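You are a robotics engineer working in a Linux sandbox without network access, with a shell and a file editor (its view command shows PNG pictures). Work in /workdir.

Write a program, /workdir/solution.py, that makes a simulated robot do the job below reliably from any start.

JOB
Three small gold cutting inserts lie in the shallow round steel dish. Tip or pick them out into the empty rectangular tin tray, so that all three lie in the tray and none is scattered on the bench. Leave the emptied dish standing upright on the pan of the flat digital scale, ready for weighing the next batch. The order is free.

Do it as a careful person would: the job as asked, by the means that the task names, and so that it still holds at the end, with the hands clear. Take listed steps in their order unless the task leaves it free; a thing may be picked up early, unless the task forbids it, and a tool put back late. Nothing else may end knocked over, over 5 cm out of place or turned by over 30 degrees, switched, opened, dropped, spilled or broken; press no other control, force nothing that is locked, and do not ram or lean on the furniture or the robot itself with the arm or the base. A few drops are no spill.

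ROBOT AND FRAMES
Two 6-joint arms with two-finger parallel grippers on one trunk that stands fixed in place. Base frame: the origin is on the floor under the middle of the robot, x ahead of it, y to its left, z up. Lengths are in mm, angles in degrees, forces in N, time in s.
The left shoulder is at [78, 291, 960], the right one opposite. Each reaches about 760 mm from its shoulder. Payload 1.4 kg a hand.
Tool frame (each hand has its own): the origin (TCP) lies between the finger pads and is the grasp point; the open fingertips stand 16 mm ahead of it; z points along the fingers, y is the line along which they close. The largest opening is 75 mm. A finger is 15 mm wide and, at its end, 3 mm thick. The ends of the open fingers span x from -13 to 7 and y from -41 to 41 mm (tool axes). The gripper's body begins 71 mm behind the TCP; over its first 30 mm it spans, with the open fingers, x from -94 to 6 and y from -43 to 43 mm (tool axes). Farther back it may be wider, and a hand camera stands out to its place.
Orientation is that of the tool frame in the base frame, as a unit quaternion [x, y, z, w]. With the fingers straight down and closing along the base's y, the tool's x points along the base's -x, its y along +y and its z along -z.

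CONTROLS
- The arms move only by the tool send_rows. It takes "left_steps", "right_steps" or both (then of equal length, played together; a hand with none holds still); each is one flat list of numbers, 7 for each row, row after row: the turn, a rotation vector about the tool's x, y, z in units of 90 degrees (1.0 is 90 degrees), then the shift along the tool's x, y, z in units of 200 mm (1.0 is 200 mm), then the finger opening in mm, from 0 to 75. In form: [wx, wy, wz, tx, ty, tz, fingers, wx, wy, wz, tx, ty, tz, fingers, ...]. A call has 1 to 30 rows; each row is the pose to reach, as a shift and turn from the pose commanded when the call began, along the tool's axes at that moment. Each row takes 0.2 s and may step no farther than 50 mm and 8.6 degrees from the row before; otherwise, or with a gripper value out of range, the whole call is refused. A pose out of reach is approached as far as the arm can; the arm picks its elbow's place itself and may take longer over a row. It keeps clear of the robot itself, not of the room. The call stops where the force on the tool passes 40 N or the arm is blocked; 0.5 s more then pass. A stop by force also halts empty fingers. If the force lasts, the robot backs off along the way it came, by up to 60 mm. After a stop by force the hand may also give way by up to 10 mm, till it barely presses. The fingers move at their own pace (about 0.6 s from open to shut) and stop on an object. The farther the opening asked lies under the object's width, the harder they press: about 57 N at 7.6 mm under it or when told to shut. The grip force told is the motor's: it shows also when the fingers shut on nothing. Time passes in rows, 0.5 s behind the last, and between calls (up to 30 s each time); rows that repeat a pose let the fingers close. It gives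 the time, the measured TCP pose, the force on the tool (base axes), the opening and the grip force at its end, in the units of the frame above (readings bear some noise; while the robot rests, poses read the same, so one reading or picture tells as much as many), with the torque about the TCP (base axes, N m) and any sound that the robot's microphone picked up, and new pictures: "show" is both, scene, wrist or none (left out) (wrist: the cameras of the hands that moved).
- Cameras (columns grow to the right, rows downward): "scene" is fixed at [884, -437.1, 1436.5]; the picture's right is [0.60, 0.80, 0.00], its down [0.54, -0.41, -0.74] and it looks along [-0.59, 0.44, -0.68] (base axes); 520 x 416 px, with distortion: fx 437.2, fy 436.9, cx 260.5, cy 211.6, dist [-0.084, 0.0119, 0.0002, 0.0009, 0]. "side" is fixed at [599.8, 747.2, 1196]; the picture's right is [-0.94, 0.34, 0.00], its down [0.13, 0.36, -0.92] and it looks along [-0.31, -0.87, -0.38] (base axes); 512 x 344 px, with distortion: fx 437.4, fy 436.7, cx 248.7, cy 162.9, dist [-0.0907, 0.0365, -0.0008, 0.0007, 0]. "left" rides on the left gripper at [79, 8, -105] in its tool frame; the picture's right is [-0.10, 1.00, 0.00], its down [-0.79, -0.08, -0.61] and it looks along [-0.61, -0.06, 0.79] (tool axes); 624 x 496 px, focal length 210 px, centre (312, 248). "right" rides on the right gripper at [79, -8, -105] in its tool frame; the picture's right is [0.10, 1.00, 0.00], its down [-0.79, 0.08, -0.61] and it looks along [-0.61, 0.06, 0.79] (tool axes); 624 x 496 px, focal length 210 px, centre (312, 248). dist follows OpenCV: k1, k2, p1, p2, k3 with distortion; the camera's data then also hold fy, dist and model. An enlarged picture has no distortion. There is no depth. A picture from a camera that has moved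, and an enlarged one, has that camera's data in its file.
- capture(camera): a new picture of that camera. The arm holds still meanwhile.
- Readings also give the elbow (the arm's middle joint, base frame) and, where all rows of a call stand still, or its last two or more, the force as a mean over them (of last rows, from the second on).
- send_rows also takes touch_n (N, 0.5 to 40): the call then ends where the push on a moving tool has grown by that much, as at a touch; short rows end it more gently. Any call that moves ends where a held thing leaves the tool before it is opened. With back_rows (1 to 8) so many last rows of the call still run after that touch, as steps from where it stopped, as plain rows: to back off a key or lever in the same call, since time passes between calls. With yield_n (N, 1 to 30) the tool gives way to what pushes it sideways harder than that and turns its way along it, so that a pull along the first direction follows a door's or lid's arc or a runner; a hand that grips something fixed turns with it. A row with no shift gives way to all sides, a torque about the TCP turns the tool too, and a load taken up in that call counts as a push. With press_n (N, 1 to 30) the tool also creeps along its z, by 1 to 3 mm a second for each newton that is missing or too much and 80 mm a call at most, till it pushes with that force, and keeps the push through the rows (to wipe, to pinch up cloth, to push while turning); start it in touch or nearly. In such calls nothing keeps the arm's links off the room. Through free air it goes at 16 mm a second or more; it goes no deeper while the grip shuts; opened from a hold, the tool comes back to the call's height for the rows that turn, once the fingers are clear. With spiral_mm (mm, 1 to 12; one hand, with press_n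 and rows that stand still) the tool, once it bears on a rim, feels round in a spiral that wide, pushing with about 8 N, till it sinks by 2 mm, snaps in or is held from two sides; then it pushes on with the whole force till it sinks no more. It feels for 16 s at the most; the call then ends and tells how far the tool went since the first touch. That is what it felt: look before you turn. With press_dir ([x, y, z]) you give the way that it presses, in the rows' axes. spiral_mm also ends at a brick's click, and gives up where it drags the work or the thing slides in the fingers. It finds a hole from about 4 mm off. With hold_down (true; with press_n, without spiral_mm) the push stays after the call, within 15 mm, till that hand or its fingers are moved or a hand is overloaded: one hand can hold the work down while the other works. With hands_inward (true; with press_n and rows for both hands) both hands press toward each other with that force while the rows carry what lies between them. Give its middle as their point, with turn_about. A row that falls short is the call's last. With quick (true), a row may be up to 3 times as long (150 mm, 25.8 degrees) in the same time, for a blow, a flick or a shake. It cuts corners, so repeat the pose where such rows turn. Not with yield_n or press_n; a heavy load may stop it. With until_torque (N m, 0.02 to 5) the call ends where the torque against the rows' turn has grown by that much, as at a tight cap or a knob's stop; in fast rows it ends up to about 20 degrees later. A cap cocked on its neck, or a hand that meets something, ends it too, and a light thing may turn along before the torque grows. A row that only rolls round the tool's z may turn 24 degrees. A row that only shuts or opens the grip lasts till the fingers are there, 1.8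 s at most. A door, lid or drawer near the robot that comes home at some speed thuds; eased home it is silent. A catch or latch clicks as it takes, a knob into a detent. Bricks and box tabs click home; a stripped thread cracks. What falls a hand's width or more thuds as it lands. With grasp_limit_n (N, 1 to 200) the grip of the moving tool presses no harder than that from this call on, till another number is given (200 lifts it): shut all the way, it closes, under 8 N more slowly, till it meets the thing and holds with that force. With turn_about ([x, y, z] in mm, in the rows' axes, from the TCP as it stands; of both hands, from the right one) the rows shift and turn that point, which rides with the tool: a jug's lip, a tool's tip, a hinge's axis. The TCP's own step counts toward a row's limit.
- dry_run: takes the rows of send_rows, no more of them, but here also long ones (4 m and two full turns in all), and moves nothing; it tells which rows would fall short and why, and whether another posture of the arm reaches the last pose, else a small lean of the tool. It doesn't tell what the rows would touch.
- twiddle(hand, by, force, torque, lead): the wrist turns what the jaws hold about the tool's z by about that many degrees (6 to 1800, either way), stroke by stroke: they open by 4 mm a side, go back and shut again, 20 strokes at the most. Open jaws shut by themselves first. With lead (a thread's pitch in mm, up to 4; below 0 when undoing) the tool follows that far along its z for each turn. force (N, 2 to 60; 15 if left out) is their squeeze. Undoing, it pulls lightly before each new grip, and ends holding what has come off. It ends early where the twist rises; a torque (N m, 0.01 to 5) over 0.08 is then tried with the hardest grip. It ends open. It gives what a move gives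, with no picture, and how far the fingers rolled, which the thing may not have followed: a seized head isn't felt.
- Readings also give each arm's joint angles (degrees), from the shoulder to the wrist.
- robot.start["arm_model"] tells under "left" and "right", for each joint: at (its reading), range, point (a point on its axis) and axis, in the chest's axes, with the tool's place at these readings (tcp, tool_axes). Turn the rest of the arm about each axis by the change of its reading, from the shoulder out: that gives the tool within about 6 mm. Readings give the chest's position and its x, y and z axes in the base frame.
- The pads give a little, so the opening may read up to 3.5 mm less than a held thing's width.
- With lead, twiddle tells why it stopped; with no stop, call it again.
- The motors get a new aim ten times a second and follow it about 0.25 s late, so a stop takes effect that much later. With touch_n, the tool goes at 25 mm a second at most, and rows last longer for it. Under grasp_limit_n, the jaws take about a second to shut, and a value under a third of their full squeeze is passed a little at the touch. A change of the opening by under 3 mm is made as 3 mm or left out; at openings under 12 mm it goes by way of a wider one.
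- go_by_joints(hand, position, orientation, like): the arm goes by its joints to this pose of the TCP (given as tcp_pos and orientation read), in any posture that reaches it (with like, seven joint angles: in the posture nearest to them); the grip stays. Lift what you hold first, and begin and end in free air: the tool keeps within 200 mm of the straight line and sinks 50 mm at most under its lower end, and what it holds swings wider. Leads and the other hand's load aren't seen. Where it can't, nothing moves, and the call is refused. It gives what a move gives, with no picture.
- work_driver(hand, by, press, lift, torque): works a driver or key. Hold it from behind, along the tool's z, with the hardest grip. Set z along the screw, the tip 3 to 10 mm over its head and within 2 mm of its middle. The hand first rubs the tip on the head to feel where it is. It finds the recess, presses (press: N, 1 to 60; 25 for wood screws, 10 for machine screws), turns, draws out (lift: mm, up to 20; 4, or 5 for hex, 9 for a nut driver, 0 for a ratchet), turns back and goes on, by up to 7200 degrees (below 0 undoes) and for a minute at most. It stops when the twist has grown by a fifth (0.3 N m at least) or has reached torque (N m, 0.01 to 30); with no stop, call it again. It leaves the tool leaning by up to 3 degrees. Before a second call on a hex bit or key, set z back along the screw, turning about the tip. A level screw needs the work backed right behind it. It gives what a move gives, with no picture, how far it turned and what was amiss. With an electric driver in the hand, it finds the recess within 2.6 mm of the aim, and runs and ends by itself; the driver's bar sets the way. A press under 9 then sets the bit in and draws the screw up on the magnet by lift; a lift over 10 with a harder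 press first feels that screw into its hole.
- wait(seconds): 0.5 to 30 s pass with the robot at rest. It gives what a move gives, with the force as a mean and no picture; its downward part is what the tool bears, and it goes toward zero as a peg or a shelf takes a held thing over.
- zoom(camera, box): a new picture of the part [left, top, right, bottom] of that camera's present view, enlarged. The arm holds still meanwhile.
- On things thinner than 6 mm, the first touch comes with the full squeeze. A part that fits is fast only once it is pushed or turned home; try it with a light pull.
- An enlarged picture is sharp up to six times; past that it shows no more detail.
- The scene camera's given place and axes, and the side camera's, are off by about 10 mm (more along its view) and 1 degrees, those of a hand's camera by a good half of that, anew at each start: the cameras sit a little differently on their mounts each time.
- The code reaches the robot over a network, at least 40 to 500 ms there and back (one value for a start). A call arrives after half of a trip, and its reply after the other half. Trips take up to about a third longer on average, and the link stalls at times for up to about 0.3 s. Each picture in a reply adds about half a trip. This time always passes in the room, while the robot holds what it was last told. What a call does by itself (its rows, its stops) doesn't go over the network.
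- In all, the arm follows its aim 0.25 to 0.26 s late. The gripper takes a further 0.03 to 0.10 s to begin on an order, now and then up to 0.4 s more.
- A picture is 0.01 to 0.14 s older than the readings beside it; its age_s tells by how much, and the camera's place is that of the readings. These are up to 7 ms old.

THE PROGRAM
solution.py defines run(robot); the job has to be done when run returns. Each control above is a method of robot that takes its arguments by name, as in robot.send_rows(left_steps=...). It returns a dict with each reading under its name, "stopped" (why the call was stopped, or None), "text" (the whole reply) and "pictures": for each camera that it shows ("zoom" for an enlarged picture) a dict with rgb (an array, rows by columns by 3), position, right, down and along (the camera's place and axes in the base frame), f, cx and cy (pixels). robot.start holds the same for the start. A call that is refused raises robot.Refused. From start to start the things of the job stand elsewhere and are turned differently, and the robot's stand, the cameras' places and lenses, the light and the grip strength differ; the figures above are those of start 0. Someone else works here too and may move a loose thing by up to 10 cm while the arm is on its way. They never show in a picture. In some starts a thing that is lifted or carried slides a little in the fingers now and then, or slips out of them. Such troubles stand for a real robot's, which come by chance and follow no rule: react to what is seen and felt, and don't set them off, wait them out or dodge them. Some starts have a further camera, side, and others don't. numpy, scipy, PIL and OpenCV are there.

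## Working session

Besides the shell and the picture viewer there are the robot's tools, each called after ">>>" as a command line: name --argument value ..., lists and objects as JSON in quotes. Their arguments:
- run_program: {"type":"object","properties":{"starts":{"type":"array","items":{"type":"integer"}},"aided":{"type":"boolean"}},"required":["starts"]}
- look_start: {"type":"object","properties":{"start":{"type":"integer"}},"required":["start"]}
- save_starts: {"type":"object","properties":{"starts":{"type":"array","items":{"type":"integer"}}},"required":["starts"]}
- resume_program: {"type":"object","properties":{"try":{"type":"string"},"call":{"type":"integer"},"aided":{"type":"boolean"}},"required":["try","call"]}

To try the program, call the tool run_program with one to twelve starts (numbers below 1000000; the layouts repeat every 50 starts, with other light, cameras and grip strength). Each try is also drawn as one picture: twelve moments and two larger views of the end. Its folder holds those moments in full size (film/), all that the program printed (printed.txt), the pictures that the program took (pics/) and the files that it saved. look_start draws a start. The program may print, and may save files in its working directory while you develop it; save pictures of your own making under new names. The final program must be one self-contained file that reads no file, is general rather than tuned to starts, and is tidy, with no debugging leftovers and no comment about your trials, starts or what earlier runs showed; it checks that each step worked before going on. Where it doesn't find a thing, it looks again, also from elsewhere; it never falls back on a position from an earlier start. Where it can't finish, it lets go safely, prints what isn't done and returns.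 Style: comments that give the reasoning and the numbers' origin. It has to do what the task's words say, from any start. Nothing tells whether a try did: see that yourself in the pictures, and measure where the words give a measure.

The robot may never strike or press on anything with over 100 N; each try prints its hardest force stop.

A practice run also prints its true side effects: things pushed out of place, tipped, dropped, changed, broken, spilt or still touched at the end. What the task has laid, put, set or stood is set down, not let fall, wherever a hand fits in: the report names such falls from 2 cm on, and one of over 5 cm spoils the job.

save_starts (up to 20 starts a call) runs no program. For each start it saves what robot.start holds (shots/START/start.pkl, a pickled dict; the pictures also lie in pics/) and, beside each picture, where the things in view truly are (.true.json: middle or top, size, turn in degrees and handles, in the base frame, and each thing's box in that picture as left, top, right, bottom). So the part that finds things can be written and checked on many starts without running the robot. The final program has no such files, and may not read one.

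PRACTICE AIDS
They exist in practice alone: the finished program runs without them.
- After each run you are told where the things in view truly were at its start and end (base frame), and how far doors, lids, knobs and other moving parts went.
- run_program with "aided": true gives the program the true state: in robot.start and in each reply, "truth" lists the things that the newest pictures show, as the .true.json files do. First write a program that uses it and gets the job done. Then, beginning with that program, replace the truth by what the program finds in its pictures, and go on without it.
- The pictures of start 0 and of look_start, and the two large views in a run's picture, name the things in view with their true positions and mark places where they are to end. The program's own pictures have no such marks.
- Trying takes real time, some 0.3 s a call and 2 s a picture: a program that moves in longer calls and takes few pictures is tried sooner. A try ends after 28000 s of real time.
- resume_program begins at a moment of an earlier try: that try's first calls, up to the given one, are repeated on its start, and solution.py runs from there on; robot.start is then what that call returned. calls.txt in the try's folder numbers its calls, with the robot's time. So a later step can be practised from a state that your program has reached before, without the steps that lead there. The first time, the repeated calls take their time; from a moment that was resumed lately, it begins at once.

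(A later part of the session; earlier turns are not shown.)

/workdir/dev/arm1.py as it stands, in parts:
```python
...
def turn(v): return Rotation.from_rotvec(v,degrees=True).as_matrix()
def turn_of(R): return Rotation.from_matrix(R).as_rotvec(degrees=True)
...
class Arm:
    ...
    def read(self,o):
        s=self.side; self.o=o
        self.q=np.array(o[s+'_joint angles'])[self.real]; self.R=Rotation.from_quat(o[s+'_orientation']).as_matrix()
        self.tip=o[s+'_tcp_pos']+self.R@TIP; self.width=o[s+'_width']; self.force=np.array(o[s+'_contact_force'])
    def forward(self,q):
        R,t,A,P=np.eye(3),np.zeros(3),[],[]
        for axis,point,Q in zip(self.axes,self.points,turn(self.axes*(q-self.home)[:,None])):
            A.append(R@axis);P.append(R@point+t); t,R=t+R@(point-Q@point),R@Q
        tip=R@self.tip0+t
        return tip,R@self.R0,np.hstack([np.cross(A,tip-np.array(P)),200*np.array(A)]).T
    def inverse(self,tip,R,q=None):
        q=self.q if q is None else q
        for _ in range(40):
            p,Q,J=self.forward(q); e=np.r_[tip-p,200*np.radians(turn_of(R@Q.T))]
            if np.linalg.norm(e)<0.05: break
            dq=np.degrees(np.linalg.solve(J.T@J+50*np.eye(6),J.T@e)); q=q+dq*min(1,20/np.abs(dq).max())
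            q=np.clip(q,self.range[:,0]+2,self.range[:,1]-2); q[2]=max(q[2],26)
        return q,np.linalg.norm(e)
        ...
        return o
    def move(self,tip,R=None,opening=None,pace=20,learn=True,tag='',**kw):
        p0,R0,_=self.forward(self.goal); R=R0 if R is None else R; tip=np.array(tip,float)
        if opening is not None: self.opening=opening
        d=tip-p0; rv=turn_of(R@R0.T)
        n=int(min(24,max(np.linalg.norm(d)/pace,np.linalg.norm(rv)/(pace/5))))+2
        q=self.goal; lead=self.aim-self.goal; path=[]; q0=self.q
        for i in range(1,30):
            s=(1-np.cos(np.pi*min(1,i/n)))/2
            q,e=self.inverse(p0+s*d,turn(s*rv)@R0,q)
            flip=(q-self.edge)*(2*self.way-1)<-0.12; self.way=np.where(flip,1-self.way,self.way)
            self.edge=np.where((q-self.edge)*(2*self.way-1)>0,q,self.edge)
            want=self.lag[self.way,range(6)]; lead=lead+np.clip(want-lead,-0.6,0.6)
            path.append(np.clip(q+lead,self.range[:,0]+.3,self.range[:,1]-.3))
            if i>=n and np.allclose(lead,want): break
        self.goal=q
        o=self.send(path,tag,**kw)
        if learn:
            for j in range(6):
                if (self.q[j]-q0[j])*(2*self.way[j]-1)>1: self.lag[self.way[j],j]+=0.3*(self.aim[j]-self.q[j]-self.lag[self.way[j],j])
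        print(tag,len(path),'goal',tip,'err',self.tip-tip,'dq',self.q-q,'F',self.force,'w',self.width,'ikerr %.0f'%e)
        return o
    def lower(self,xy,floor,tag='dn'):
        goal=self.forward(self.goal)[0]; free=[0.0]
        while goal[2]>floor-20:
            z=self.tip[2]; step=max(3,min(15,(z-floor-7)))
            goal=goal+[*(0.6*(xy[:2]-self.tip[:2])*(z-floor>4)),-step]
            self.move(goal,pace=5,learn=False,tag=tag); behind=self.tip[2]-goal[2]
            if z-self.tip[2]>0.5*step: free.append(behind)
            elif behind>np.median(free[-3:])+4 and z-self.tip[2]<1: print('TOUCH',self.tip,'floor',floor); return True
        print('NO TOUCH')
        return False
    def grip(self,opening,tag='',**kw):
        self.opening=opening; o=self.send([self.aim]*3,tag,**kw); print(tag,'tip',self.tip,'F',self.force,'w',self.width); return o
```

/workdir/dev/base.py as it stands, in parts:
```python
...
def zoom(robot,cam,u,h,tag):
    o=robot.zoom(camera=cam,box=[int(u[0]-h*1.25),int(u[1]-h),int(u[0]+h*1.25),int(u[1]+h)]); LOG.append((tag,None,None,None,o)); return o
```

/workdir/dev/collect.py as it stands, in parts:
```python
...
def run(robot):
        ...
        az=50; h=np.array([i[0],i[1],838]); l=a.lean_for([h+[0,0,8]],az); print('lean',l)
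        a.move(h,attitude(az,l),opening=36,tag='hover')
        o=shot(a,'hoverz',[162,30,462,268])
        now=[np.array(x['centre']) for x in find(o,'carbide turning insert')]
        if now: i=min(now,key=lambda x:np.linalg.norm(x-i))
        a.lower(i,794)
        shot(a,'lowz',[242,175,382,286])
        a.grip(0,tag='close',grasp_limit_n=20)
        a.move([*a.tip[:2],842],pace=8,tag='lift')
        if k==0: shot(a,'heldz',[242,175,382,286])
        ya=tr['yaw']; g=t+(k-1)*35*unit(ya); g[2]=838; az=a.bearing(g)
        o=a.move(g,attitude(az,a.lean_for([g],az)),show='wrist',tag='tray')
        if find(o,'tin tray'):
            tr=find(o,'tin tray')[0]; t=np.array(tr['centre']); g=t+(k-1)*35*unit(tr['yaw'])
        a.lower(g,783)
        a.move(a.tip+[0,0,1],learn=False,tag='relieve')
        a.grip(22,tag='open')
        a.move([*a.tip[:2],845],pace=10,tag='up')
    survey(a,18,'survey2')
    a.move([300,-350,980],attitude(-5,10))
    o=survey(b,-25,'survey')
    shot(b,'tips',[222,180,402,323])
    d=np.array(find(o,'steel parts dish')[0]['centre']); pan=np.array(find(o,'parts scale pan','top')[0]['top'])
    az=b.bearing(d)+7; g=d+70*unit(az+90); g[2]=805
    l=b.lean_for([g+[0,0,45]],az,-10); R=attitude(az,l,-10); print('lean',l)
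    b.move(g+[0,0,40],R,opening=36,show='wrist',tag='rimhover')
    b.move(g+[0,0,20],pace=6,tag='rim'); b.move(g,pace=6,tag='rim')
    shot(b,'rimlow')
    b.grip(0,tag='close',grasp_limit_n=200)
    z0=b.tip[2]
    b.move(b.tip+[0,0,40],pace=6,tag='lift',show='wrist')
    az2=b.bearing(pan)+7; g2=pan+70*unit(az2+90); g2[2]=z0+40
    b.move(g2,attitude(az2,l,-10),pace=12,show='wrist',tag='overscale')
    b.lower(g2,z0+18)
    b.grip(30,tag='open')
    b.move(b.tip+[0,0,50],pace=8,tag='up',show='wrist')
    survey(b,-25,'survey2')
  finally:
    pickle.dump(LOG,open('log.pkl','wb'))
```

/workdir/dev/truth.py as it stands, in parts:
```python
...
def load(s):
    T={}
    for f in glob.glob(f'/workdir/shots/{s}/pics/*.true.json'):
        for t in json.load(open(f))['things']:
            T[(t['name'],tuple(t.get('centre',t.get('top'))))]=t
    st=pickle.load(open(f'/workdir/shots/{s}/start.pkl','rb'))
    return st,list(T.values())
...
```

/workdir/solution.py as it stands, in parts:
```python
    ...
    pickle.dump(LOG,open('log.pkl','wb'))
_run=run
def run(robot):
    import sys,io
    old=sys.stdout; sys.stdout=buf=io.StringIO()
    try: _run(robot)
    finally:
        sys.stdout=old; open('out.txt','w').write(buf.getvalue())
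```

```bash
cd /workdir; cat > dev/short.sh <<'E'
sed -e 's/ dq \[[^]]*\]//' -e 's/ ikerr 0//' -e 's/  */ /g' "$@"
E
sh dev/short.sh runs/007_start1/out.txt | head -48; echo; sh dev/short.sh runs/007_start5/out.txt | tail -24;  grep -h TOUCH runs/007*/out.txt
```

```text
 14 goal [300. 350. 980.] err [-0.2 1.1 -1.9] F [-2.3 -0.3 -2.4] w 75.0
survey 9 goal [ 440.3 -176.5 970. ] err [-0.4 -1.2 -2.8] F [-3. -0.3 1.4] w 60.0
lean 26
hover 15 goal [515. 52. 838.] err [ 0.9 -0.7 -1.9] F [-2.3 -1.9 -0.1] w 36.0
dn 5 goal [514.4 52.4 823. ] err [-0.1 -1.6 -4.5] F [1.4 1.6 0.3] w 36.0
dn 5 goal [514.9 53.2 808. ] err [ 0. -1.1 -2.6] F [5. 2.7 2.7] w 36.0
dn 2 goal [514.9 53.1 803.6] err [ 0.2 -1.1 1.3] F [5.5 2.1 3.8] w 36.0
dn 2 goal [514.9 53.1 799.7] err [ 0.1 -0.9 4.7] F [7.4 5.4 5.5] w 36.0
TOUCH [515. 52.1 804.4] floor 794
close tip [514.6 55.2 804.4] F [5.4 2.8 5.4] w 11.2
lift 8 goal [514.6 55.2 842. ] err [ 0.4 -0.2 1.8] F [5.6 3.3 1.9] w 11.2
tray 16 goal [ 591. -230.2 838. ] err [-0.4 1.8 2.5] F [-10.9 -1.6 -1.2] w 11.2
dn 5 goal [ 591.2 -231.3 823. ] err [-0.6 -0.9 -1.5] F [-6.1 -0.6 0.8] w 11.2
dn 5 goal [ 591.4 -230.1 808. ] err [-1.2 0.3 -0.5] F [-3.1 -0.4 1.5] w 11.2
dn 5 goal [ 591.9 -230.4 793. ] err [-0.9 0.6 1.6] F [0.2 0.2 2.4] w 11.2
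dn 2 goal [ 591.9 -230.6 788.4] err [-0.7 0.5 3. ] F [1.8 0.6 3.3] w 11.2
dn 2 goal [ 591.8 -230.7 785.4] err [-0.6 0.3 5.4] F [-0.7 -0.5 4.2] w 11.2
dn 2 goal [ 591.6 -230.6 782.4] err [-0.3 -0.6 7.8] F [0.9 1.3 4.6] w 11.2
TOUCH [ 591.3 -231.2 790.3] floor 783
relieve 3 goal [ 591.3 -231.2 791.3] err [1.7 0.6 5.6] F [ 3. 0.7 -0.3] w 11.2
open tip [ 592.5 -230.6 797.9] F [-3.1 -0.2 -0.4] w 22.2
up 7 goal [ 592.5 -230.6 845. ] err [-0.4 1.1 1. ] F [ 3.1 0.1 -1.2] w 22.2
lean 22
hover 14 goal [515. 8. 838.] err [ 2.1 -0. 3.8] F [-7.8 -4.3 -1.4] w 36.2
dn 5 goal [513.7 8. 823. ] err [ -3.8 -2.3 -12.1] F [ 2.2 0.9 -0.1] w 36.2
dn 4 goal [516.8 9.4 813.1] err [2.6 2.7 3.1] F [-6.3 -4.7 -0.3] w 36.2
TOUCH [519.3 12.1 816.1] floor 794
close tip [518.1 13.1 812.8] F [-0.9 -0.7 -0.8] w 0.6
lift 5 goal [518.1 13.1 842. ] err [-0.8 0.2 1.6] F [-0.3 0.5 0.9] w 0.6
tray 14 goal [ 559. -216. 838.] err [-3.1 -1.2 -3.4] F [-7.4 0.1 -2. ] w 0.6
dn 5 goal [ 560.9 -215.3 823. ] err [-1.1 -1.4 1.4] F [-1. -0.8 1.4] w 0.6
dn 5 goal [ 560.4 -214.9 808. ] err [ 0.4 -1.2 1.9] F [-0.6 -0.6 2.1] w 0.6
dn 5 goal [ 559.3 -214.8 793. ] err [-0.8 0.8 1.6] F [-0.9 0.2 1.9] w 0.6
dn 2 goal [ 559.6 -216. 788.4] err [-0.8 -0.3 1.1] F [-0.9 -0.4 1.7] w 0.7
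dn 2 goal [ 559.7 -215.9 785.4] err [-0.8 -0.8 3.8] F [0.5 1.3 2.8] w 0.7
dn 2 goal [ 559.7 -215.5 782.4] err [-0.8 -1.1 6.7] F [1.8 1.6 5.3] w 0.6
TOUCH [ 558.9 -216.6 789.1] floor 783
relieve 3 goal [ 558.9 -216.6 790.1] err [-1.8 -0.1 0.7] F [-2.5 0. -1.4] w 0.6
open tip [ 557.8 -218.1 791.4] F [-0.8 -0.3 -1.7] w 21.6
up 7 goal [ 557.8 -218.1 845. ] err [-0.9 -0.4 -0.5] F [-1.5 0.3 -2.3] w 21.6
lean 32
hover 14 goal [554. 30. 838.] err [ 2.2 -0.9 2.2] F [-8.1 -4.6 0.6] w 35.6
dn 5 goal [552.7 30.6 823. ] err [-2. -0.9 -2.1] F [0.3 0.5 1.2] w 35.6
dn 5 goal [554.6 30.8 808. ] err [-1.2 0.2 0.1] F [0.9 0.1 1.4] w 35.6
dn 3 goal [555. 30.2 800.9] err [-0. -1.5 5.9] F [5.2 3.1 5.7] w 35.8
dn 3 goal [554.4 31. 795.1] err [ 0. -1.4 11. ] F [-0.8 0.4 5.6] w 35.8
TOUCH [554.4 29.6 806.1] floor 794
close tip [559.3 34.5 806.4] F [-6.3 -3.1 4.8] w 11.4

 13 goal [ 300. -350. 980.] err [-0.5 1. 2.1] F [ 0.1 1.3 -1.1] w 60.3
survey 14 goal [422.4 131.1 970. ] err [ 0.5 -0. -0.8] F [-4.4 2.2 -2.8] w 59.9
lean 30
rimhover 13 goal [566.3 -10.1 845. ] err [0.7 2.1 0. ] F [-6.6 3.6 0.1] w 35.9
rim 5 goal [566.3 -10.1 825. ] err [ 0.4 -0. 0.5] F [-0.3 -0.5 2.3] w 35.9
rim 5 goal [566.3 -10.1 805. ] err [-0.8 -0.1 -1.7] F [ 7.8 -2.9 1.4] w 35.9
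close tip [565.8 -12. 804.5] F [0.8 1.5 1.5] w 5.5
lift 8 goal [565.8 -12. 844.5] err [ -8.5 6.7 -17.1] F [-0.7 0.2 -4.8] w 4.4
overscale 19 goal [534.2 198.1 844.5] err [-5.8 -3.3 -9. ] F [ 4.9 -1.2 -1.9] w 4.4
dn 3 goal [537.7 200.1 838.4] err [-7.6 -3.7 -4.1] F [-5.4 -0.2 -0.9] w 4.4
dn 3 goal [540.1 201.1 833.6] err [-9.1 -4.2 -1. ] F [-6.6 0.5 1.1] w 4.4
dn 2 goal [542.1 201.8 830.4] err [-10.3 -4.6 0.6] F [-5.6 -0.4 2.1] w 4.4
dn 2 goal [543.5 202.4 827.4] err [-11.5 -4.5 2.4] F [-8.1 0.2 2.9] w 4.4
dn 2 goal [544.8 202.5 824.4] err [-12.4 -4.6 4.2] F [-7.7 1.9 4.5] w 4.4
dn 2 goal [545.9 202.6 821.4] err [-13. -4.4 5.7] F [-8.6 0.9 4.2] w 4.4
dn 2 goal [546.7 202.5 818.4] err [-13.5 -5.2 7.2] F [-8.7 2.3 4.8] w 4.8
dn 2 goal [546.7 202.5 815.4] err [-13.8 -5.4 8.5] F [-3.4 2.2 7.1] w 4.8
dn 2 goal [546.7 202.5 812.4] err [-14. -5.3 9.9] F [-3.8 1.5 8.1] w 4.8
dn 2 goal [546.7 202.5 809.4] err [-13.6 -5.1 11.7] F [-4. 2.7 9.2] w 5.2
dn 2 goal [546.7 202.5 806.4] err [-13.7 -4.9 13.8] F [-4.1 3.8 9.8] w 5.2
TOUCH [533. 197.6 820.3] floor 822.4543796441118
open tip [541.7 202.9 808.1] F [0. 1.4 4.2] w 30.0
up 8 goal [541.7 202.9 858.1] err [4.2 1.4 2.4] F [ 0.2 -0.7 -2.3] w 30.0
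survey2 10 goal [422.4 131.1 970. ] err [0.3 0.4 1.9] F [-1.8 2.2 -4.4] w 59.9
TOUCH [515.   52.1 804.4] floor 794
TOUCH [ 591.3 -231.2  790.3] floor 783
TOUCH [519.3  12.1 816.1] floor 794
TOUCH [ 558.9 -216.6  789.1] floor 783
TOUCH [554.4  29.6 806.1] floor 794
TOUCH [ 527.9 -199.5  792. ] floor 783
TOUCH [521.  301.1 832.5] floor 826.1844659340308
TOUCH [515.    2.7 795.8] floor 794
TOUCH [ 567.3 -266.5  782.9] floor 783
TOUCH [514.5 -41.6 795.5] floor 794
TOUCH [ 578.  -299.3  782.8] floor 783
TOUCH [555.4 -21.1 795.3] floor 794
TOUCH [ 590.2 -334.4  784.5] floor 783
TOUCH [528.  251.4 828. ] floor 826.4158461324811
TOUCH [415.2   2.3 798.6] floor 794
TOUCH [ 481.  -344.9  786.3] floor 783
TOUCH [414.7 -42.2 798. ] floor 794
TOUCH [ 447.2 -344.7  785.9] floor 783
TOUCH [453.9 -19.4 798.2] floor 794
TOUCH [ 411.5 -345.3  785.7] floor 783
TOUCH [433.1 249.1 834.1] floor 828.4859553870413
TOUCH [515.7 -48.5 794. ] floor 794
TOUCH [ 581.2 -312.3  782.3] floor 783
TOUCH [514.3 -91.5 793.7] floor 794
TOUCH [ 570.5 -346.8  782.3] floor 783
TOUCH [555.3 -70.5 794.4] floor 794
TOUCH [ 561.2 -380.5  782.2] floor 783
TOUCH [533.  197.6 820.3] floor 822.4543796441118
```

```bash
cd /workdir; sed -n '23,27p' runs/007_start1/out.txt; python3 - <<'E'
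import pickle,numpy as np,re,glob
L=pickle.load(open('runs/007_start1/log.pkl','rb'))
k=0
for tag,side,o in L:
    if tag=='hover': k+=1
    if k==2 and tag in('hover','dn','close'): print(tag,o['right_joint angles'])
    if k==2 and tag=='close': break
for f in sorted(glob.glob('runs/007*/out.txt')):
    E={}
    for l in open(f):
        m=re.match(r'(\w*) \d+ goal.* err \[([^\]]*)\] dq \[([^\]]*)\]',l)
        if m and m.group(1) in('hover','tray','up','survey'): E.setdefault(m.group(1),[]).append(round(float(m.group(2).split()[2])))
    print(f,E)
E
```

```text
lean 22
hover 14 goal [515.   8. 838.] err [ 2.1 -0.   3.8] dq [-0.2  0.2 -1.1  0.7  0.1  0.1] F [-7.8 -4.3 -1.4] w 36.2 ikerr 0
dn 5 goal [513.7   8.  823. ] err [ -3.8  -2.3 -12.1] dq [ 0.   0.8  0.9 -0.5  0.1  0. ] F [ 2.2  0.9 -0.1] w 36.2 ikerr 0
dn 4 goal [516.8   9.4 813.1] err [2.6 2.7 3.1] dq [ 0.1  0.2 -0.9  0.1  0.1  0.1] F [-6.3 -4.7 -0.3] w 36.2 ikerr 0
TOUCH [519.3  12.1 816.1] floor 794
hover [33.1, 58.3, 0.0, 46.1, 54.2, 83.9, -15.5]
dn [33.4, 58.9, 0.0, 51.7, 49.5, 83.9, -15.5]
dn [33.4, 59.8, 0.0, 49.2, 49.2, 83.9, -15.5]
close [33.5, 59.9, 0.0, 49.8, 48.6, 83.6, -15.8]
runs/007_start1/out.txt {'survey': [-3, -1], 'hover': [-2, 4, 2], 'tray': [2, -3, -3], 'up': [1, 0, -4, 5]}
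runs/007_start2/out.txt {'survey': [-2, -3], 'hover': [2, 0, 0], 'tray': [-2, 0, -1], 'up': [-1, 0, -1, 5]}
runs/007_start3/out.txt {'survey': [-3, 0], 'hover': [-1, -1, 0], 'tray': [-2, -2, 1], 'up': [1, 0, -1, 0]}
runs/007_start5/out.txt {'survey': [-1, -1], 'hover': [0, 1, 1], 'tray': [1, 1, 0], 'up': [-3, -1, 0, 2]}
```

```bash
cd /workdir; python3 - <<'E'
s=open('dev/arm1.py').read()
s=s.replace('''    def inverse(self,tip,R,q=None):
        q=self.q if q is None else q
        for _ in range(40):
            p,Q,J=self.forward(q); e=np.r_[tip-p,200*np.radians(turn_of(R@Q.T))]
            if np.linalg.norm(e)<0.05: break
            dq=np.degrees(np.linalg.solve(J.T@J+50*np.eye(6),J.T@e)); q=q+dq*min(1,20/np.abs(dq).max())
''','''    def inverse(self,tip,R,q=None,fine=False):
        q=self.q if q is None else q; w=np.repeat([1,0.1 if fine else 1],3); free=np.array([1,1,not fine,1,1,1])
        for _ in range(40):
            p,Q,J=self.forward(q); e=w*np.r_[tip-p,200*np.radians(turn_of(R@Q.T))]; J=J*w[:,None]*free
            dq=np.degrees(np.linalg.solve(J.T@J+30*np.eye(6),J.T@e))
            if np.abs(dq).max()<0.003: break
            q=q+dq*min(1,20/np.abs(dq).max())
''')
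s=s.replace("pace=20,learn=True,tag='',**kw):\n","pace=20,learn=True,fine=False,tag='',**kw):\n        if fine: self.goal=self.goal.copy(); self.goal[2]=self.q[2]\n")
s=s.replace("turn(s*rv)@R0,q)\n","turn(s*rv)@R0,q,fine)\n")
s=s.replace("want=self.lag[self.way,range(6)]; lead","want=self.lag[self.way,range(6)]\n            if fine: want[2]=lead[2]\n            lead")
s=s.replace("flip=(q-self.edge)*(2*self.way-1)<-0.12;","flip=((q-self.edge)*(2*self.way-1)<-0.12)&[1,1,not fine,1,1,1];")
i=s.index("    def lower(self"); j=s.index("    def grip(")
s=s[:i]+'''    def lower(self,xy,floor,tag='dn',load=False):
        goal=self.tip.copy(); hist=[]; goal[:2]=xy[:2]
        while goal[2]>floor-25:
            z=self.tip[2]; step=max(3,min(12,(z-floor-7)))
            goal=goal+[0,0,-step]
            self.move(goal,pace=4,learn=False,fine=True,tag=tag); behind=self.tip[2]-goal[2]; hist.append((goal[2],self.tip[2]))
            if z-self.tip[2]>0.5*step: goal[:2]+=0.7*(xy[:2]-self.tip[:2])
            if load:
                if behind>6 and self.force[2]>3.5: print('TOUCH',self.tip,'floor',floor); return True
            elif any(g-goal[2]>5.5 and t-self.tip[2]<1.5 for g,t in hist): print('TOUCH',self.tip,'floor',floor); return True
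        print('NO TOUCH')
        return False
'''+s[j:]
open('dev/arm1.py','w').write(s)
s=open('dev/collect.py').read()
s=s.replace("842],pace=8,tag='lift'","842],pace=8,fine=True,tag='lift'").replace("learn=False,tag='relieve'","learn=False,fine=True,tag='relieve'").replace("845],pace=10,tag='up'","845],pace=10,fine=True,tag='up'")
s=s.replace("b.move(g+[0,0,20],pace=6,tag='rim'); b.move(g,pace=6,tag='rim')","b.move(g+[0,0,20],pace=6,fine=True,tag='rim'); b.move(g,pace=6,fine=True,tag='rim')")
s=s.replace("b.move(b.tip+[0,0,40],pace=6,tag='lift',show='wrist')","w=b.tip+[0,0,36]; b.move(w,pace=6,fine=True,learn=False,tag='lift'); sag=w-b.tip; b.move(w+sag,pace=6,fine=True,learn=False,tag='lift2',show='wrist')\n    P=robot.start['pictures']['side']; v=d+[0,0,30]-P['position']; u=[P['cx']+P['f']*v@P['right']/(v@P['along']),P['cy']+P['f']*v@P['down']/(v@P['along'])]\n    robot.zoom(camera='side',box=[int(u[0]-75),int(u[1]-50),int(u[0]+75),int(u[1]+50)])")
s=s.replace("g2[2]=z0+40","g2[2]=z0+36+sag[2]").replace("pace=12,show='wrist',tag='overscale'","pace=12,learn=False,show='wrist',tag='overscale'").replace("b.lower(g2,z0+18)","b.lower(g2,z0+18,load=True)").replace("pace=8,tag='up',show","pace=8,fine=True,tag='up',show")
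s+='''
_run=run
def run(robot):
    import sys,io
    old=sys.stdout; sys.stdout=buf=io.StringIO()
    try: _run(robot)
    finally:
        sys.stdout=old; open('out.txt','w').write(buf.getvalue())
'''
open('dev/collect.py','w').write(s)
E
cat dev/arm1.py dev/collect.py > solution.py; python3 -c "import solution"
```

```text
(no output)
```

>>> run_program --starts '[51,4,6,8,10,12,16,17,21,27]' --aided true

```text
start 51: the program ran to its end; ended at 154 s after 86 calls; force stops 0; side effects: none; picture: runs/008_start51/film.png
truly, at the start (base frame, mm): carbide turning insert middle [515.0, 52.0, 796.0], turned -90.0 degrees; tin tray top [559.0, -216.0, 783.0], turned 156.0 degrees; carbide turning insert middle [515.0, 8.0, 796.0], turned -90.0 degrees; carbide turning insert middle [554.0, 30.0, 796.0], turned -90.0 degrees; steel parts dish middle [530.0, 30.0, 801.0], turned -90.0 degrees; parts scale pan top [518.0, 230.0, 798.0], turned -90.0 degrees; parts scale tare button middle [414.0, 175.0, 799.0], slid to -0.0 (shut 0.0, open 2.0); parts scale middle [500.0, 230.0, 789.0], turned -90.0 degrees; tin tray middle [559.0, -216.0, 789.0], turned 156.0 degrees; 5 mm twist drill bit middle [675.0, 280.0, 833.0], turned -145.0 degrees; drill stand middle [675.0, 250.0, 800.0], turned -90.0 degrees
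truly, at the end (base frame, mm): carbide turning insert middle [595.0, -230.0, 786.0], turned -135.0 degrees; tin tray top [559.0, -216.0, 783.0], turned 156.0 degrees; carbide turning insert middle [561.0, -217.0, 786.0], turned -131.0 degrees; carbide turning insert middle [529.0, -205.0, 786.0], turned -130.0 degrees; steel parts dish middle [512.0, 242.0, 819.0], turned -75.0 degrees; parts scale pan top [518.0, 230.0, 798.0], turned -90.0 degrees; parts scale tare button middle [414.0, 175.0, 799.0], slid to -0.0 (shut 0.0, open 2.0); parts scale middle [500.0, 230.0, 789.0], turned -90.0 degrees; 5 mm twist drill bit middle [675.0, 280.0, 833.0], turned -145.0 degrees; drill stand middle [675.0, 250.0, 800.0], turned -90.0 degrees; 4 mm twist drill bit middle [675.0, 310.0, 827.0], turned 90.0 degrees; tin tray middle [559.0, -216.0, 789.0], turned 156.0 degrees; cut-off axle rod middle [605.0, -550.0, 786.0], turned -87.0 degrees; digital caliper middle [770.0, 245.0, 784.0], turned -90.0 degrees; flat steel bar middle [635.0, 450.0, 782.0], turned -85.0 degrees
truly, parts that move: parts scale tare button slides from 0 (shut) to 2 (open) mm: -0 at the start, -0 to -0 on the way, -0 at the end; caliper slider slides from 0 (shut) to 140 (open) mm: 0 at the start, 0 to 0 on the way, 0 at the end; left tool rest slides from 0 (shut) to 14 (open) mm: 0 at the start, 0 to 0 on the way, 0 at the end; left eye shield turns from 0 (shut) to 95 (open) degrees: -0 at the start, -0 to -0 on the way, -0 at the end; left tool rest knob turns from 0 (shut) to 90 (open) degrees: 0 at the start, 0 to 0 on the way, 0 at the end

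start 4: the program ran to its end; ended at 158 s after 97 calls; force stops 0; side effects: none; picture: runs/008_start4/film.png
truly, at the start (base frame, mm): carbide turning insert middle [465.0, -48.0, 796.0], turned -90.0 degrees; tin tray top [436.0, -333.0, 783.0], turned -152.0 degrees; carbide turning insert middle [465.0, -92.0, 796.0], turned -90.0 degrees; carbide turning insert middle [504.0, -70.0, 796.0], turned -90.0 degrees; steel parts dish middle [480.0, -70.0, 801.0], turned -90.0 degrees; parts scale pan top [468.0, 130.0, 798.0], turned -90.0 degrees; parts scale tare button middle [364.0, 75.0, 799.0], slid to -0.0 (shut 0.0, open 2.0); tin tray middle [436.0, -333.0, 789.0], turned -152.0 degrees; parts scale middle [450.0, 130.0, 789.0], turned -90.0 degrees; 5 mm twist drill bit middle [625.0, 180.0, 833.0], turned -145.0 degrees; drill stand middle [625.0, 150.0, 800.0], turned -90.0 degrees; 4 mm twist drill bit middle [625.0, 210.0, 827.0], turned 90.0 degrees; centre punch middle [700.0, -281.0, 785.0], turned -22.0 degrees
truly, at the end (base frame, mm): carbide turning insert middle [465.0, -317.0, 786.0], turned -141.0 degrees; tin tray top [436.0, -333.0, 783.0], turned -152.0 degrees; carbide turning insert middle [433.0, -334.0, 786.0], turned -144.0 degrees; carbide turning insert middle [403.0, -348.0, 786.0], turned -147.0 degrees; steel parts dish middle [471.0, 146.0, 819.0], turned -77.0 degrees; parts scale pan top [468.0, 130.0, 798.0], turned -90.0 degrees; parts scale middle [450.0, 130.0, 789.0], turned -90.0 degrees; parts scale tare button middle [364.0, 75.0, 799.0], slid to -0.0 (shut 0.0, open 2.0); 5 mm twist drill bit middle [625.0, 180.0, 833.0], turned -145.0 degrees; tin tray middle [436.0, -333.0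, 789.0], turned -152.0 degrees; 4 mm twist drill bit middle [625.0, 210.0, 827.0], turned 90.0 degrees; drill stand middle [625.0, 150.0, 800.0], turned -90.0 degrees; flat steel bar middle [585.0, 350.0, 782.0], turned -85.0 degrees; digital caliper middle [720.0, 145.0, 784.0], turned -90.0 degrees; caliper slider middle [729.0, 212.0, 787.0], slid to 0.0 (shut 0.0, open 140.0)
truly, parts that move: parts scale tare button slides from 0 (shut) to 2 (open) mm: -0 at the start, -0 to -0 on the way, -0 at the end; caliper slider slides from 0 (shut) to 140 (open) mm: 0 at the start, 0 to 0 on the way, 0 at the end

start 6: the program ran to its end; ended at 155 s after 92 calls; force stops 0; side effects: none; picture: runs/008_start6/film.png
truly, at the start (base frame, mm): carbide turning insert middle [465.0, 2.0, 796.0], turned -90.0 degrees; tin tray top [389.0, -287.0, 783.0], turned 109.0 degrees; carbide turning insert middle [465.0, -42.0, 796.0], turned -90.0 degrees; carbide turning insert middle [504.0, -20.0, 796.0], turned -90.0 degrees; steel parts dish middle [480.0, -20.0, 801.0], turned -90.0 degrees; parts scale pan top [468.0, 180.0, 798.0], turned -90.0 degrees; parts scale tare button middle [364.0, 125.0, 799.0], slid to -0.0 (shut 0.0, open 2.0); tin tray middle [389.0, -287.0, 789.0], turned 109.0 degrees; parts scale middle [450.0, 180.0, 789.0], turned -90.0 degrees; 5 mm twist drill bit middle [625.0, 230.0, 833.0], turned -145.0 degrees; drill stand middle [625.0, 200.0, 800.0], turned -90.0 degrees; 4 mm twist drill bit middle [625.0, 260.0, 827.0], turned 90.0 degrees; centre punch middle [700.0, -231.0, 785.0], turned -22.0 degrees
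truly, at the end (base frame, mm): carbide turning insert middle [404.0, -320.0, 786.0], turned -144.0 degrees; tin tray top [389.0, -287.0, 783.0], turned 109.0 degrees; carbide turning insert middle [390.0, -287.0, 786.0], turned -139.0 degrees; carbide turning insert middle [377.0, -255.0, 786.0], turned -133.0 degrees; steel parts dish middle [466.0, 194.0, 819.0], turned -60.0 degrees; parts scale pan top [468.0, 180.0, 798.0], turned -90.0 degrees; parts scale tare button middle [364.0, 125.0, 799.0], slid to -0.0 (shut 0.0, open 2.0); parts scale middle [450.0, 180.0, 789.0], turned -90.0 degrees; tin tray middle [389.0, -287.0, 789.0], turned 109.0 degrees; 5 mm twist drill bit middle [625.0, 230.0, 833.0], turned -145.0 degrees; drill stand middle [625.0, 200.0, 800.0], turned -90.0 degrees; 4 mm twist drill bit middle [625.0, 260.0, 827.0], turned 90.0 degrees; flat steel bar middle [585.0, 400.0, 782.0], turned -85.0 degrees; digital caliper middle [720.0, 195.0, 784.0], turned -90.0 degrees; caliper slider middle [729.0, 262.0, 787.0], slid to 0.0 (shut 0.0, open 140.0); cut-off axle rod middle [555.0, -600.0, 786.0], turned -87.0 degrees
truly, parts that move: parts scale tare button slides from 0 (shut) to 2 (open) mm: -0 at the start, -0 to -0 on the way, -0 at the end; caliper slider slides from 0 (shut) to 140 (open) mm: 0 at the start, 0 to 0 on the way, 0 at the end

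start 8: the program ran to its end; ended at 166 s after 94 calls; force stops 0; side effects: none; picture: runs/008_start8/film.png
truly, at the start (base frame, mm): carbide turning insert middle [465.0, 2.0, 796.0], turned -90.0 degrees; tin tray top [517.0, -284.0, 783.0], turned -58.0 degrees; carbide turning insert middle [465.0, -42.0, 796.0], turned -90.0 degrees; carbide turning insert middle [504.0, -20.0, 796.0], turned -90.0 degrees; steel parts dish middle [480.0, -20.0, 801.0], turned -90.0 degrees; parts scale pan top [468.0, 180.0, 798.0], turned -90.0 degrees; parts scale tare button middle [364.0, 125.0, 799.0], slid to -0.0 (shut 0.0, open 2.0); parts scale middle [450.0, 180.0, 789.0], turned -90.0 degrees; tin tray middle [517.0, -284.0, 789.0], turned -58.0 degrees; 5 mm twist drill bit middle [625.0, 230.0, 833.0], turned -145.0 degrees; drill stand middle [625.0, 200.0, 800.0], turned -90.0 degrees; centre punch middle [700.0, -231.0, 785.0], turned -22.0 degrees; 4 mm twist drill bit middle [625.0, 260.0, 827.0], turned 90.0 degrees
truly, at the end (base frame, mm): carbide turning insert middle [497.0, -256.0, 786.0], turned -131.0 degrees; tin tray top [517.0, -284.0, 783.0], turned -58.0 degrees; carbide turning insert middle [515.0, -285.0, 786.0], turned -135.0 degrees; carbide turning insert middle [536.0, -314.0, 786.0], turned -139.0 degrees; steel parts dish middle [471.0, 184.0, 819.0], turned -65.0 degrees; parts scale pan top [468.0, 180.0, 798.0], turned -90.0 degrees; parts scale tare button middle [364.0, 125.0, 799.0], slid to -0.0 (shut 0.0, open 2.0); parts scale middle [450.0, 180.0, 789.0], turned -90.0 degrees; 5 mm twist drill bit middle [625.0, 230.0, 833.0], turned -145.0 degrees; drill stand middle [625.0, 200.0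, 800.0], turned -90.0 degrees; 4 mm twist drill bit middle [625.0, 260.0, 827.0], turned 90.0 degrees; tin tray middle [517.0, -284.0, 789.0], turned -58.0 degrees; digital caliper middle [720.0, 195.0, 784.0], turned -90.0 degrees; flat steel bar middle [585.0, 400.0, 782.0], turned -85.0 degrees; caliper slider middle [729.0, 262.0, 787.0], slid to 0.0 (shut 0.0, open 140.0); cut-off axle rod middle [555.0, -600.0, 786.0], turned -87.0 degrees
truly, parts that move: parts scale tare button slides from 0 (shut) to 2 (open) mm: -0 at the start, -0 to -0 on the way, -0 at the end; caliper slider slides from 0 (shut) to 140 (open) mm: 0 at the start, 0 to 0 on the way, 0 at the end; left tool rest slides from 0 (shut) to 14 (open) mm: 0 at the start, 0 to 0 on the way, 0 at the end

start 10: the program ran to its end; ended at 186 s after 87 calls; force stops 0; side effects: none; picture: runs/008_start10/film.png
truly, at the start (base frame, mm): carbide turning insert middle [415.0, 52.0, 796.0], turned -90.0 degrees; tin tray top [421.0, -260.0, 783.0], turned -80.0 degrees; carbide turning insert middle [415.0, 8.0, 796.0], turned -90.0 degrees; carbide turning insert middle [454.0, 30.0, 796.0], turned -90.0 degrees; steel parts dish middle [430.0, 30.0, 801.0], turned -90.0 degrees; parts scale pan top [418.0, 230.0, 798.0], turned -90.0 degrees; parts scale tare button middle [314.0, 175.0, 799.0], slid to -0.0 (shut 0.0, open 2.0); parts scale middle [400.0, 230.0, 789.0], turned -90.0 degrees; tin tray middle [421.0, -260.0, 789.0], turned -80.0 degrees; 5 mm twist drill bit middle [575.0, 280.0, 833.0], turned -145.0 degrees; drill stand middle [575.0, 250.0, 800.0], turned -90.0 degrees; 4 mm twist drill bit middle [575.0, 310.0, 827.0], turned 90.0 degrees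; centre punch middle [650.0, -180.0, 785.0], turned -22.0 degrees; flat steel bar middle [535.0, 450.0, 782.0], turned -85.0 degrees; digital caliper middle [670.0, 245.0, 784.0], turned -90.0 degrees
truly, at the end (base frame, mm): carbide turning insert middle [394.0, 255.0, 814.0], turned -70.0 degrees; tin tray top [421.0, -260.0, 783.0], turned -80.0 degrees; carbide turning insert middle [427.0, -262.0, 786.0], turned -132.0 degrees; carbide turning insert middle [434.0, -294.0, 786.0], turned -140.0 degrees; steel parts dish middle [411.0, 243.0, 819.0], turned -65.0 degrees; parts scale pan top [418.0, 230.0, 798.0], turned -90.0 degrees; parts scale middle [400.0, 230.0, 789.0], turned -90.0 degrees; parts scale tare button middle [314.0, 175.0, 799.0], slid to -0.0 (shut 0.0, open 2.0); 5 mm twist drill bit middle [575.0, 280.0, 833.0], turned -145.0 degrees; tin tray middle [421.0, -260.0, 789.0], turned -80.0 degrees; drill stand middle [575.0, 250.0, 800.0], turned -90.0 degrees; 4 mm twist drill bit middle [575.0, 310.0, 827.0], turned 90.0 degrees; digital caliper middle [670.0, 245.0, 784.0], turned -90.0 degrees; cut-off axle rod middle [505.0, -550.0, 786.0], turned -87.0 degrees; caliper slider middle [679.0, 312.0, 787.0], slid to 0.0 (shut 0.0, open 140.0); cut-off bolt middle [549.0, -548.0, 785.0], turned -70.0 degrees
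truly, parts that move: parts scale tare button slides from 0 (shut) to 2 (open) mm: -0 at the start, -0 to -0 on the way, -0 at the end; caliper slider slides from 0 (shut) to 140 (open) mm: 0 at the start, 0 to 0 on the way, 0 at the end

start 12: the program ran to its end; ended at 148 s after 92 calls; force stops 0; side effects: none; picture: runs/008_start12/film.png
truly, at the start (base frame, mm): carbide turning insert middle [515.0, 2.0, 796.0], turned -90.0 degrees; tin tray top [412.0, -236.0, 783.0], turned 0.0 degrees; carbide turning insert middle [515.0, -42.0, 796.0], turned -90.0 degrees; carbide turning insert middle [554.0, -20.0, 796.0], turned -90.0 degrees; steel parts dish middle [530.0, -20.0, 801.0], turned -90.0 degrees; parts scale pan top [518.0, 180.0, 798.0], turned -90.0 degrees; tin tray middle [412.0, -236.0, 789.0], turned 0.0 degrees; parts scale tare button middle [414.0, 125.0, 799.0], slid to -0.0 (shut 0.0, open 2.0); parts scale middle [500.0, 180.0, 789.0], turned -90.0 degrees
truly, at the end (base frame, mm): carbide turning insert middle [383.0, -237.0, 786.0], turned -125.0 degrees; tin tray top [412.0, -236.0, 783.0], turned 0.0 degrees; carbide turning insert middle [416.0, -236.0, 786.0], turned -126.0 degrees; carbide turning insert middle [450.0, -237.0, 786.0], turned -128.0 degrees; steel parts dish middle [514.0, 189.0, 819.0], turned -82.0 degrees; parts scale pan top [518.0, 180.0, 798.0], turned -90.0 degrees; parts scale tare button middle [414.0, 125.0, 799.0], slid to -0.0 (shut 0.0, open 2.0); parts scale middle [500.0, 180.0, 789.0], turned -90.0 degrees; tin tray middle [412.0, -236.0, 789.0], turned 0.0 degrees; 5 mm twist drill bit middle [675.0, 230.0, 833.0], turned -145.0 degrees; drill stand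 middle [675.0, 200.0, 800.0], turned -90.0 degrees; 4 mm twist drill bit middle [675.0, 260.0, 827.0], turned 90.0 degrees; flat steel bar middle [635.0, 400.0, 782.0], turned -85.0 degrees; digital caliper middle [770.0, 195.0, 784.0], turned -90.0 degrees; caliper slider middle [779.0, 262.0, 787.0], slid to 0.0 (shut 0.0, open 140.0)
truly, parts that move: parts scale tare button slides from 0 (shut) to 2 (open) mm: -0 at the start, -0 to -0 on the way, -0 at the end; caliper slider slides from 0 (shut) to 140 (open) mm: 0 at the start, 0 to 0 on the way, 0 at the end

start 16: the program ran to its end; ended at 146 s after 93 calls; force stops 0; side effects: none; picture: runs/008_start16/film.png
truly, at the start (base frame, mm): carbide turning insert middle [415.0, 2.0, 796.0], turned -90.0 degrees; tin tray top [352.0, -228.0, 783.0], turned -155.0 degrees; carbide turning insert middle [415.0, -42.0, 796.0], turned -90.0 degrees; carbide turning insert middle [454.0, -20.0, 796.0], turned -90.0 degrees; steel parts dish middle [430.0, -20.0, 801.0], turned -90.0 degrees; parts scale pan top [418.0, 180.0, 798.0], turned -90.0 degrees; parts scale tare button middle [314.0, 125.0, 799.0], slid to -0.0 (shut 0.0, open 2.0); parts scale middle [400.0, 180.0, 789.0], turned -90.0 degrees; tin tray middle [352.0, -228.0, 789.0], turned -155.0 degrees; 5 mm twist drill bit middle [575.0, 230.0, 833.0], turned -145.0 degrees; drill stand middle [575.0, 200.0, 800.0], turned -90.0 degrees; 4 mm twist drill bit middle [575.0, 260.0, 827.0], turned 90.0 degrees; flat steel bar middle [535.0, 400.0, 782.0], turned -85.0 degrees; digital caliper middle [670.0, 195.0, 784.0], turned -90.0 degrees; centre punch middle [650.0, -230.0, 785.0], turned -22.0 degrees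; caliper slider middle [679.0, 262.0, 787.0], slid to 0.0 (shut 0.0, open 140.0)
truly, at the end (base frame, mm): carbide turning insert middle [389.0, -215.0, 786.0], turned -123.0 degrees; tin tray top [351.0, -226.0, 783.0], turned -155.0 degrees; carbide turning insert middle [356.0, -230.0, 786.0], turned -122.0 degrees; carbide turning insert middle [320.0, -245.0, 786.0], turned -124.0 degrees; steel parts dish middle [416.0, 193.0, 819.0], turned -67.0 degrees; parts scale pan top [418.0, 180.0, 798.0], turned -90.0 degrees; parts scale middle [400.0, 180.0, 789.0], turned -90.0 degrees; parts scale tare button middle [314.0, 125.0, 799.0], slid to -0.0 (shut 0.0, open 2.0); 5 mm twist drill bit middle [575.0, 230.0, 833.0], turned -145.0 degrees; tin tray middle [351.0, -226.0, 789.0], turned -155.0 degrees; drill stand middle [575.0, 200.0, 800.0], turned -90.0 degrees; 4 mm twist drill bit middle [575.0, 260.0, 827.0], turned 90.0 degrees; digital caliper middle [670.0, 195.0, 784.0], turned -90.0 degrees; caliper slider middle [679.0, 262.0, 787.0], slid to 0.0 (shut 0.0, open 140.0); flat steel bar middle [535.0, 400.0, 782.0], turned -85.0 degrees; cut-off axle rod middle [505.0, -600.0, 786.0], turned -87.0 degrees
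truly, parts that move: parts scale tare button slides from 0 (shut) to 2 (open) mm: -0 at the start, -0 to -0 on the way, -0 at the end; caliper slider slides from 0 (shut) to 140 (open) mm: 0 at the start, 0 to 0 on the way, 0 at the end

start 17: the program ran to its end; ended at 172 s after 97 calls; force stops 0; side effects: none; picture: runs/008_start17/film.png
truly, at the start (base frame, mm): carbide turning insert middle [465.0, 52.0, 796.0], turned -90.0 degrees; tin tray top [504.0, -266.0, 783.0], turned 34.0 degrees; carbide turning insert middle [465.0, 8.0, 796.0], turned -90.0 degrees; carbide turning insert middle [504.0, 30.0, 796.0], turned -90.0 degrees; steel parts dish middle [480.0, 30.0, 801.0], turned -90.0 degrees; parts scale pan top [468.0, 230.0, 798.0], turned -90.0 degrees; parts scale tare button middle [364.0, 175.0, 799.0], slid to -0.0 (shut 0.0, open 2.0); parts scale middle [450.0, 230.0, 789.0], turned -90.0 degrees; tin tray middle [504.0, -266.0, 789.0], turned 34.0 degrees; 5 mm twist drill bit middle [625.0, 280.0, 833.0], turned -145.0 degrees; drill stand middle [625.0, 250.0, 800.0], turned -90.0 degrees; 4 mm twist drill bit middle [625.0, 310.0, 827.0], turned 90.0 degrees; centre punch middle [700.0, -181.0, 785.0], turned -22.0 degrees
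truly, at the end (base frame, mm): carbide turning insert middle [472.0, -286.0, 786.0], turned -136.0 degrees; tin tray top [504.0, -266.0, 783.0], turned 34.0 degrees; carbide turning insert middle [501.0, -265.0, 786.0], turned -134.0 degrees; carbide turning insert middle [531.0, -247.0, 786.0], turned -131.0 degrees; steel parts dish middle [468.0, 234.0, 819.0], turned -65.0 degrees; parts scale pan top [468.0, 230.0, 798.0], turned -90.0 degrees; parts scale tare button middle [364.0, 175.0, 799.0], slid to -0.0 (shut 0.0, open 2.0); parts scale middle [450.0, 230.0, 789.0], turned -90.0 degrees; 5 mm twist drill bit middle [625.0, 280.0, 833.0], turned -145.0 degrees; drill stand middle [625.0, 250.0, 800.0], turned -90.0 degrees; tin tray middle [504.0, -266.0, 789.0], turned 34.0 degrees; 4 mm twist drill bit middle [625.0, 310.0, 827.0], turned 90.0 degrees; digital caliper middle [720.0, 245.0, 784.0], turned -90.0 degrees; cut-off axle rod middle [555.0, -550.0, 786.0], turned -87.0 degrees; caliper slider middle [729.0, 312.0, 787.0], slid to 0.0 (shut 0.0, open 140.0); flat steel bar middle [585.0, 450.0, 782.0], turned -85.0 degrees
truly, parts that move: parts scale tare button slides from 0 (shut) to 2 (open) mm: -0 at the start, -0 to -0 on the way, -0 at the end; caliper slider slides from 0 (shut) to 140 (open) mm: 0 at the start, 0 to 0 on the way, 0 at the end; left tool rest slides from 0 (shut) to 14 (open) mm: 0 at the start, 0 to 0 on the way, 0 at the end

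start 21: the program ran to its end; ended at 160 s after 91 calls; force stops 0; side effects: none; picture: runs/008_start21/film.png
truly, at the start (base frame, mm): carbide turning insert middle [515.0, 52.0, 796.0], turned -90.0 degrees; tin tray top [543.0, -241.0, 783.0], turned 94.0 degrees; carbide turning insert middle [515.0, 8.0, 796.0], turned -90.0 degrees; carbide turning insert middle [554.0, 30.0, 796.0], turned -90.0 degrees; steel parts dish middle [530.0, 30.0, 801.0], turned -90.0 degrees; parts scale pan top [518.0, 230.0, 798.0], turned -90.0 degrees; parts scale tare button middle [414.0, 175.0, 799.0], slid to -0.0 (shut 0.0, open 2.0); parts scale middle [500.0, 230.0, 789.0], turned -90.0 degrees; tin tray middle [543.0, -241.0, 789.0], turned 94.0 degrees; 5 mm twist drill bit middle [675.0, 280.0, 833.0], turned -145.0 degrees; drill stand middle [675.0, 250.0, 800.0], turned -90.0 degrees; 4 mm twist drill bit middle [675.0, 310.0, 827.0], turned 90.0 degrees
truly, at the end (base frame, mm): carbide turning insert middle [542.0, -276.0, 786.0], turned -134.0 degrees; tin tray top [543.0, -241.0, 783.0], turned 94.0 degrees; carbide turning insert middle [541.0, -242.0, 786.0], turned -130.0 degrees; carbide turning insert middle [536.0, -209.0, 786.0], turned -127.0 degrees; steel parts dish middle [509.0, 245.0, 819.0], turned -75.0 degrees; parts scale pan top [518.0, 230.0, 798.0], turned -90.0 degrees; parts scale tare button middle [414.0, 175.0, 799.0], slid to -0.0 (shut 0.0, open 2.0); parts scale middle [500.0, 230.0, 789.0], turned -90.0 degrees; 5 mm twist drill bit middle [675.0, 280.0, 833.0], turned -145.0 degrees; drill stand middle [675.0, 250.0, 800.0], turned -90.0 degrees; tin tray middle [543.0, -241.0, 789.0],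 turned 94.0 degrees; 4 mm twist drill bit middle [675.0, 310.0, 827.0], turned 90.0 degrees; cut-off axle rod middle [605.0, -550.0, 786.0], turned -87.0 degrees; digital caliper middle [770.0, 245.0, 784.0], turned -90.0 degrees; flat steel bar middle [635.0, 450.0, 782.0], turned -85.0 degrees
truly, parts that move: parts scale tare button slides from 0 (shut) to 2 (open) mm: -0 at the start, -0 to -0 on the way, -0 at the end; caliper slider slides from 0 (shut) to 140 (open) mm: 0 at the start, 0 to 0 on the way, 0 at the end; left tool rest slides from 0 (shut) to 14 (open) mm: 0 at the start, 0 to 0 on the way, 0 at the end; left eye shield turns from 0 (shut) to 95 (open) degrees: -0 at the start, -0 to -0 on the way, -0 at the end

start 27: the program ran to its end; ended at 174 s after 89 calls; force stops 0; side effects: none; picture: runs/008_start27/film.png
truly, at the start (base frame, mm): carbide turning insert middle [465.0, 2.0, 796.0], turned -90.0 degrees; tin tray top [451.0, -176.0, 783.0], turned -180.0 degrees; carbide turning insert middle [465.0, -42.0, 796.0], turned -90.0 degrees; carbide turning insert middle [504.0, -20.0, 796.0], turned -90.0 degrees; steel parts dish middle [480.0, -20.0, 801.0], turned -90.0 degrees; parts scale pan top [468.0, 180.0, 798.0], turned -90.0 degrees; parts scale tare button middle [364.0, 125.0, 799.0], slid to -0.0 (shut 0.0, open 2.0); parts scale middle [450.0, 180.0, 789.0], turned -90.0 degrees; tin tray middle [451.0, -176.0, 789.0], turned -180.0 degrees; 5 mm twist drill bit middle [625.0, 230.0, 833.0], turned -145.0 degrees; drill stand middle [625.0, 200.0, 800.0], turned -90.0 degrees; 4 mm twist drill bit middle [625.0, 260.0, 827.0], turned 90.0 degrees; centre punch middle [700.0, -231.0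, 785.0], turned -22.0 degrees; flat steel bar middle [585.0, 400.0, 782.0], turned -85.0 degrees
truly, at the end (base frame, mm): carbide turning insert middle [489.0, -177.0, 786.0], turned -125.0 degrees; tin tray top [451.0, -176.0, 783.0], turned -180.0 degrees; carbide turning insert middle [450.0, -178.0, 786.0], turned -124.0 degrees; carbide turning insert middle [417.0, -178.0, 786.0], turned -122.0 degrees; steel parts dish middle [465.0, 195.0, 819.0], turned -60.0 degrees; parts scale pan top [468.0, 180.0, 798.0], turned -90.0 degrees; parts scale tare button middle [364.0, 125.0, 799.0], slid to -0.0 (shut 0.0, open 2.0); parts scale middle [450.0, 180.0, 789.0], turned -90.0 degrees; 5 mm twist drill bit middle [625.0, 230.0, 833.0], turned -145.0 degrees; drill stand middle [625.0, 200.0, 800.0], turned -90.0 degrees; 4 mm twist drill bit middle [625.0, 260.0, 827.0], turned 90.0 degrees; tin tray middle [451.0, -176.0, 789.0], turned -180.0 degrees; flat steel bar middle [585.0, 400.0, 782.0], turned -85.0 degrees; digital caliper middle [720.0, 195.0, 784.0], turned -90.0 degrees; caliper slider middle [729.0, 262.0, 787.0], slid to 0.0 (shut 0.0, open 140.0); cut-off axle rod middle [555.0, -600.0, 786.0], turned -87.0 degrees
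truly, parts that move: parts scale tare button slides from 0 (shut) to 2 (open) mm: -0 at the start, -0 to -0 on the way, -0 at the end; caliper slider slides from 0 (shut) to 140 (open) mm: 0 at the start, 0 to 0 on the way, 0 at the end
```

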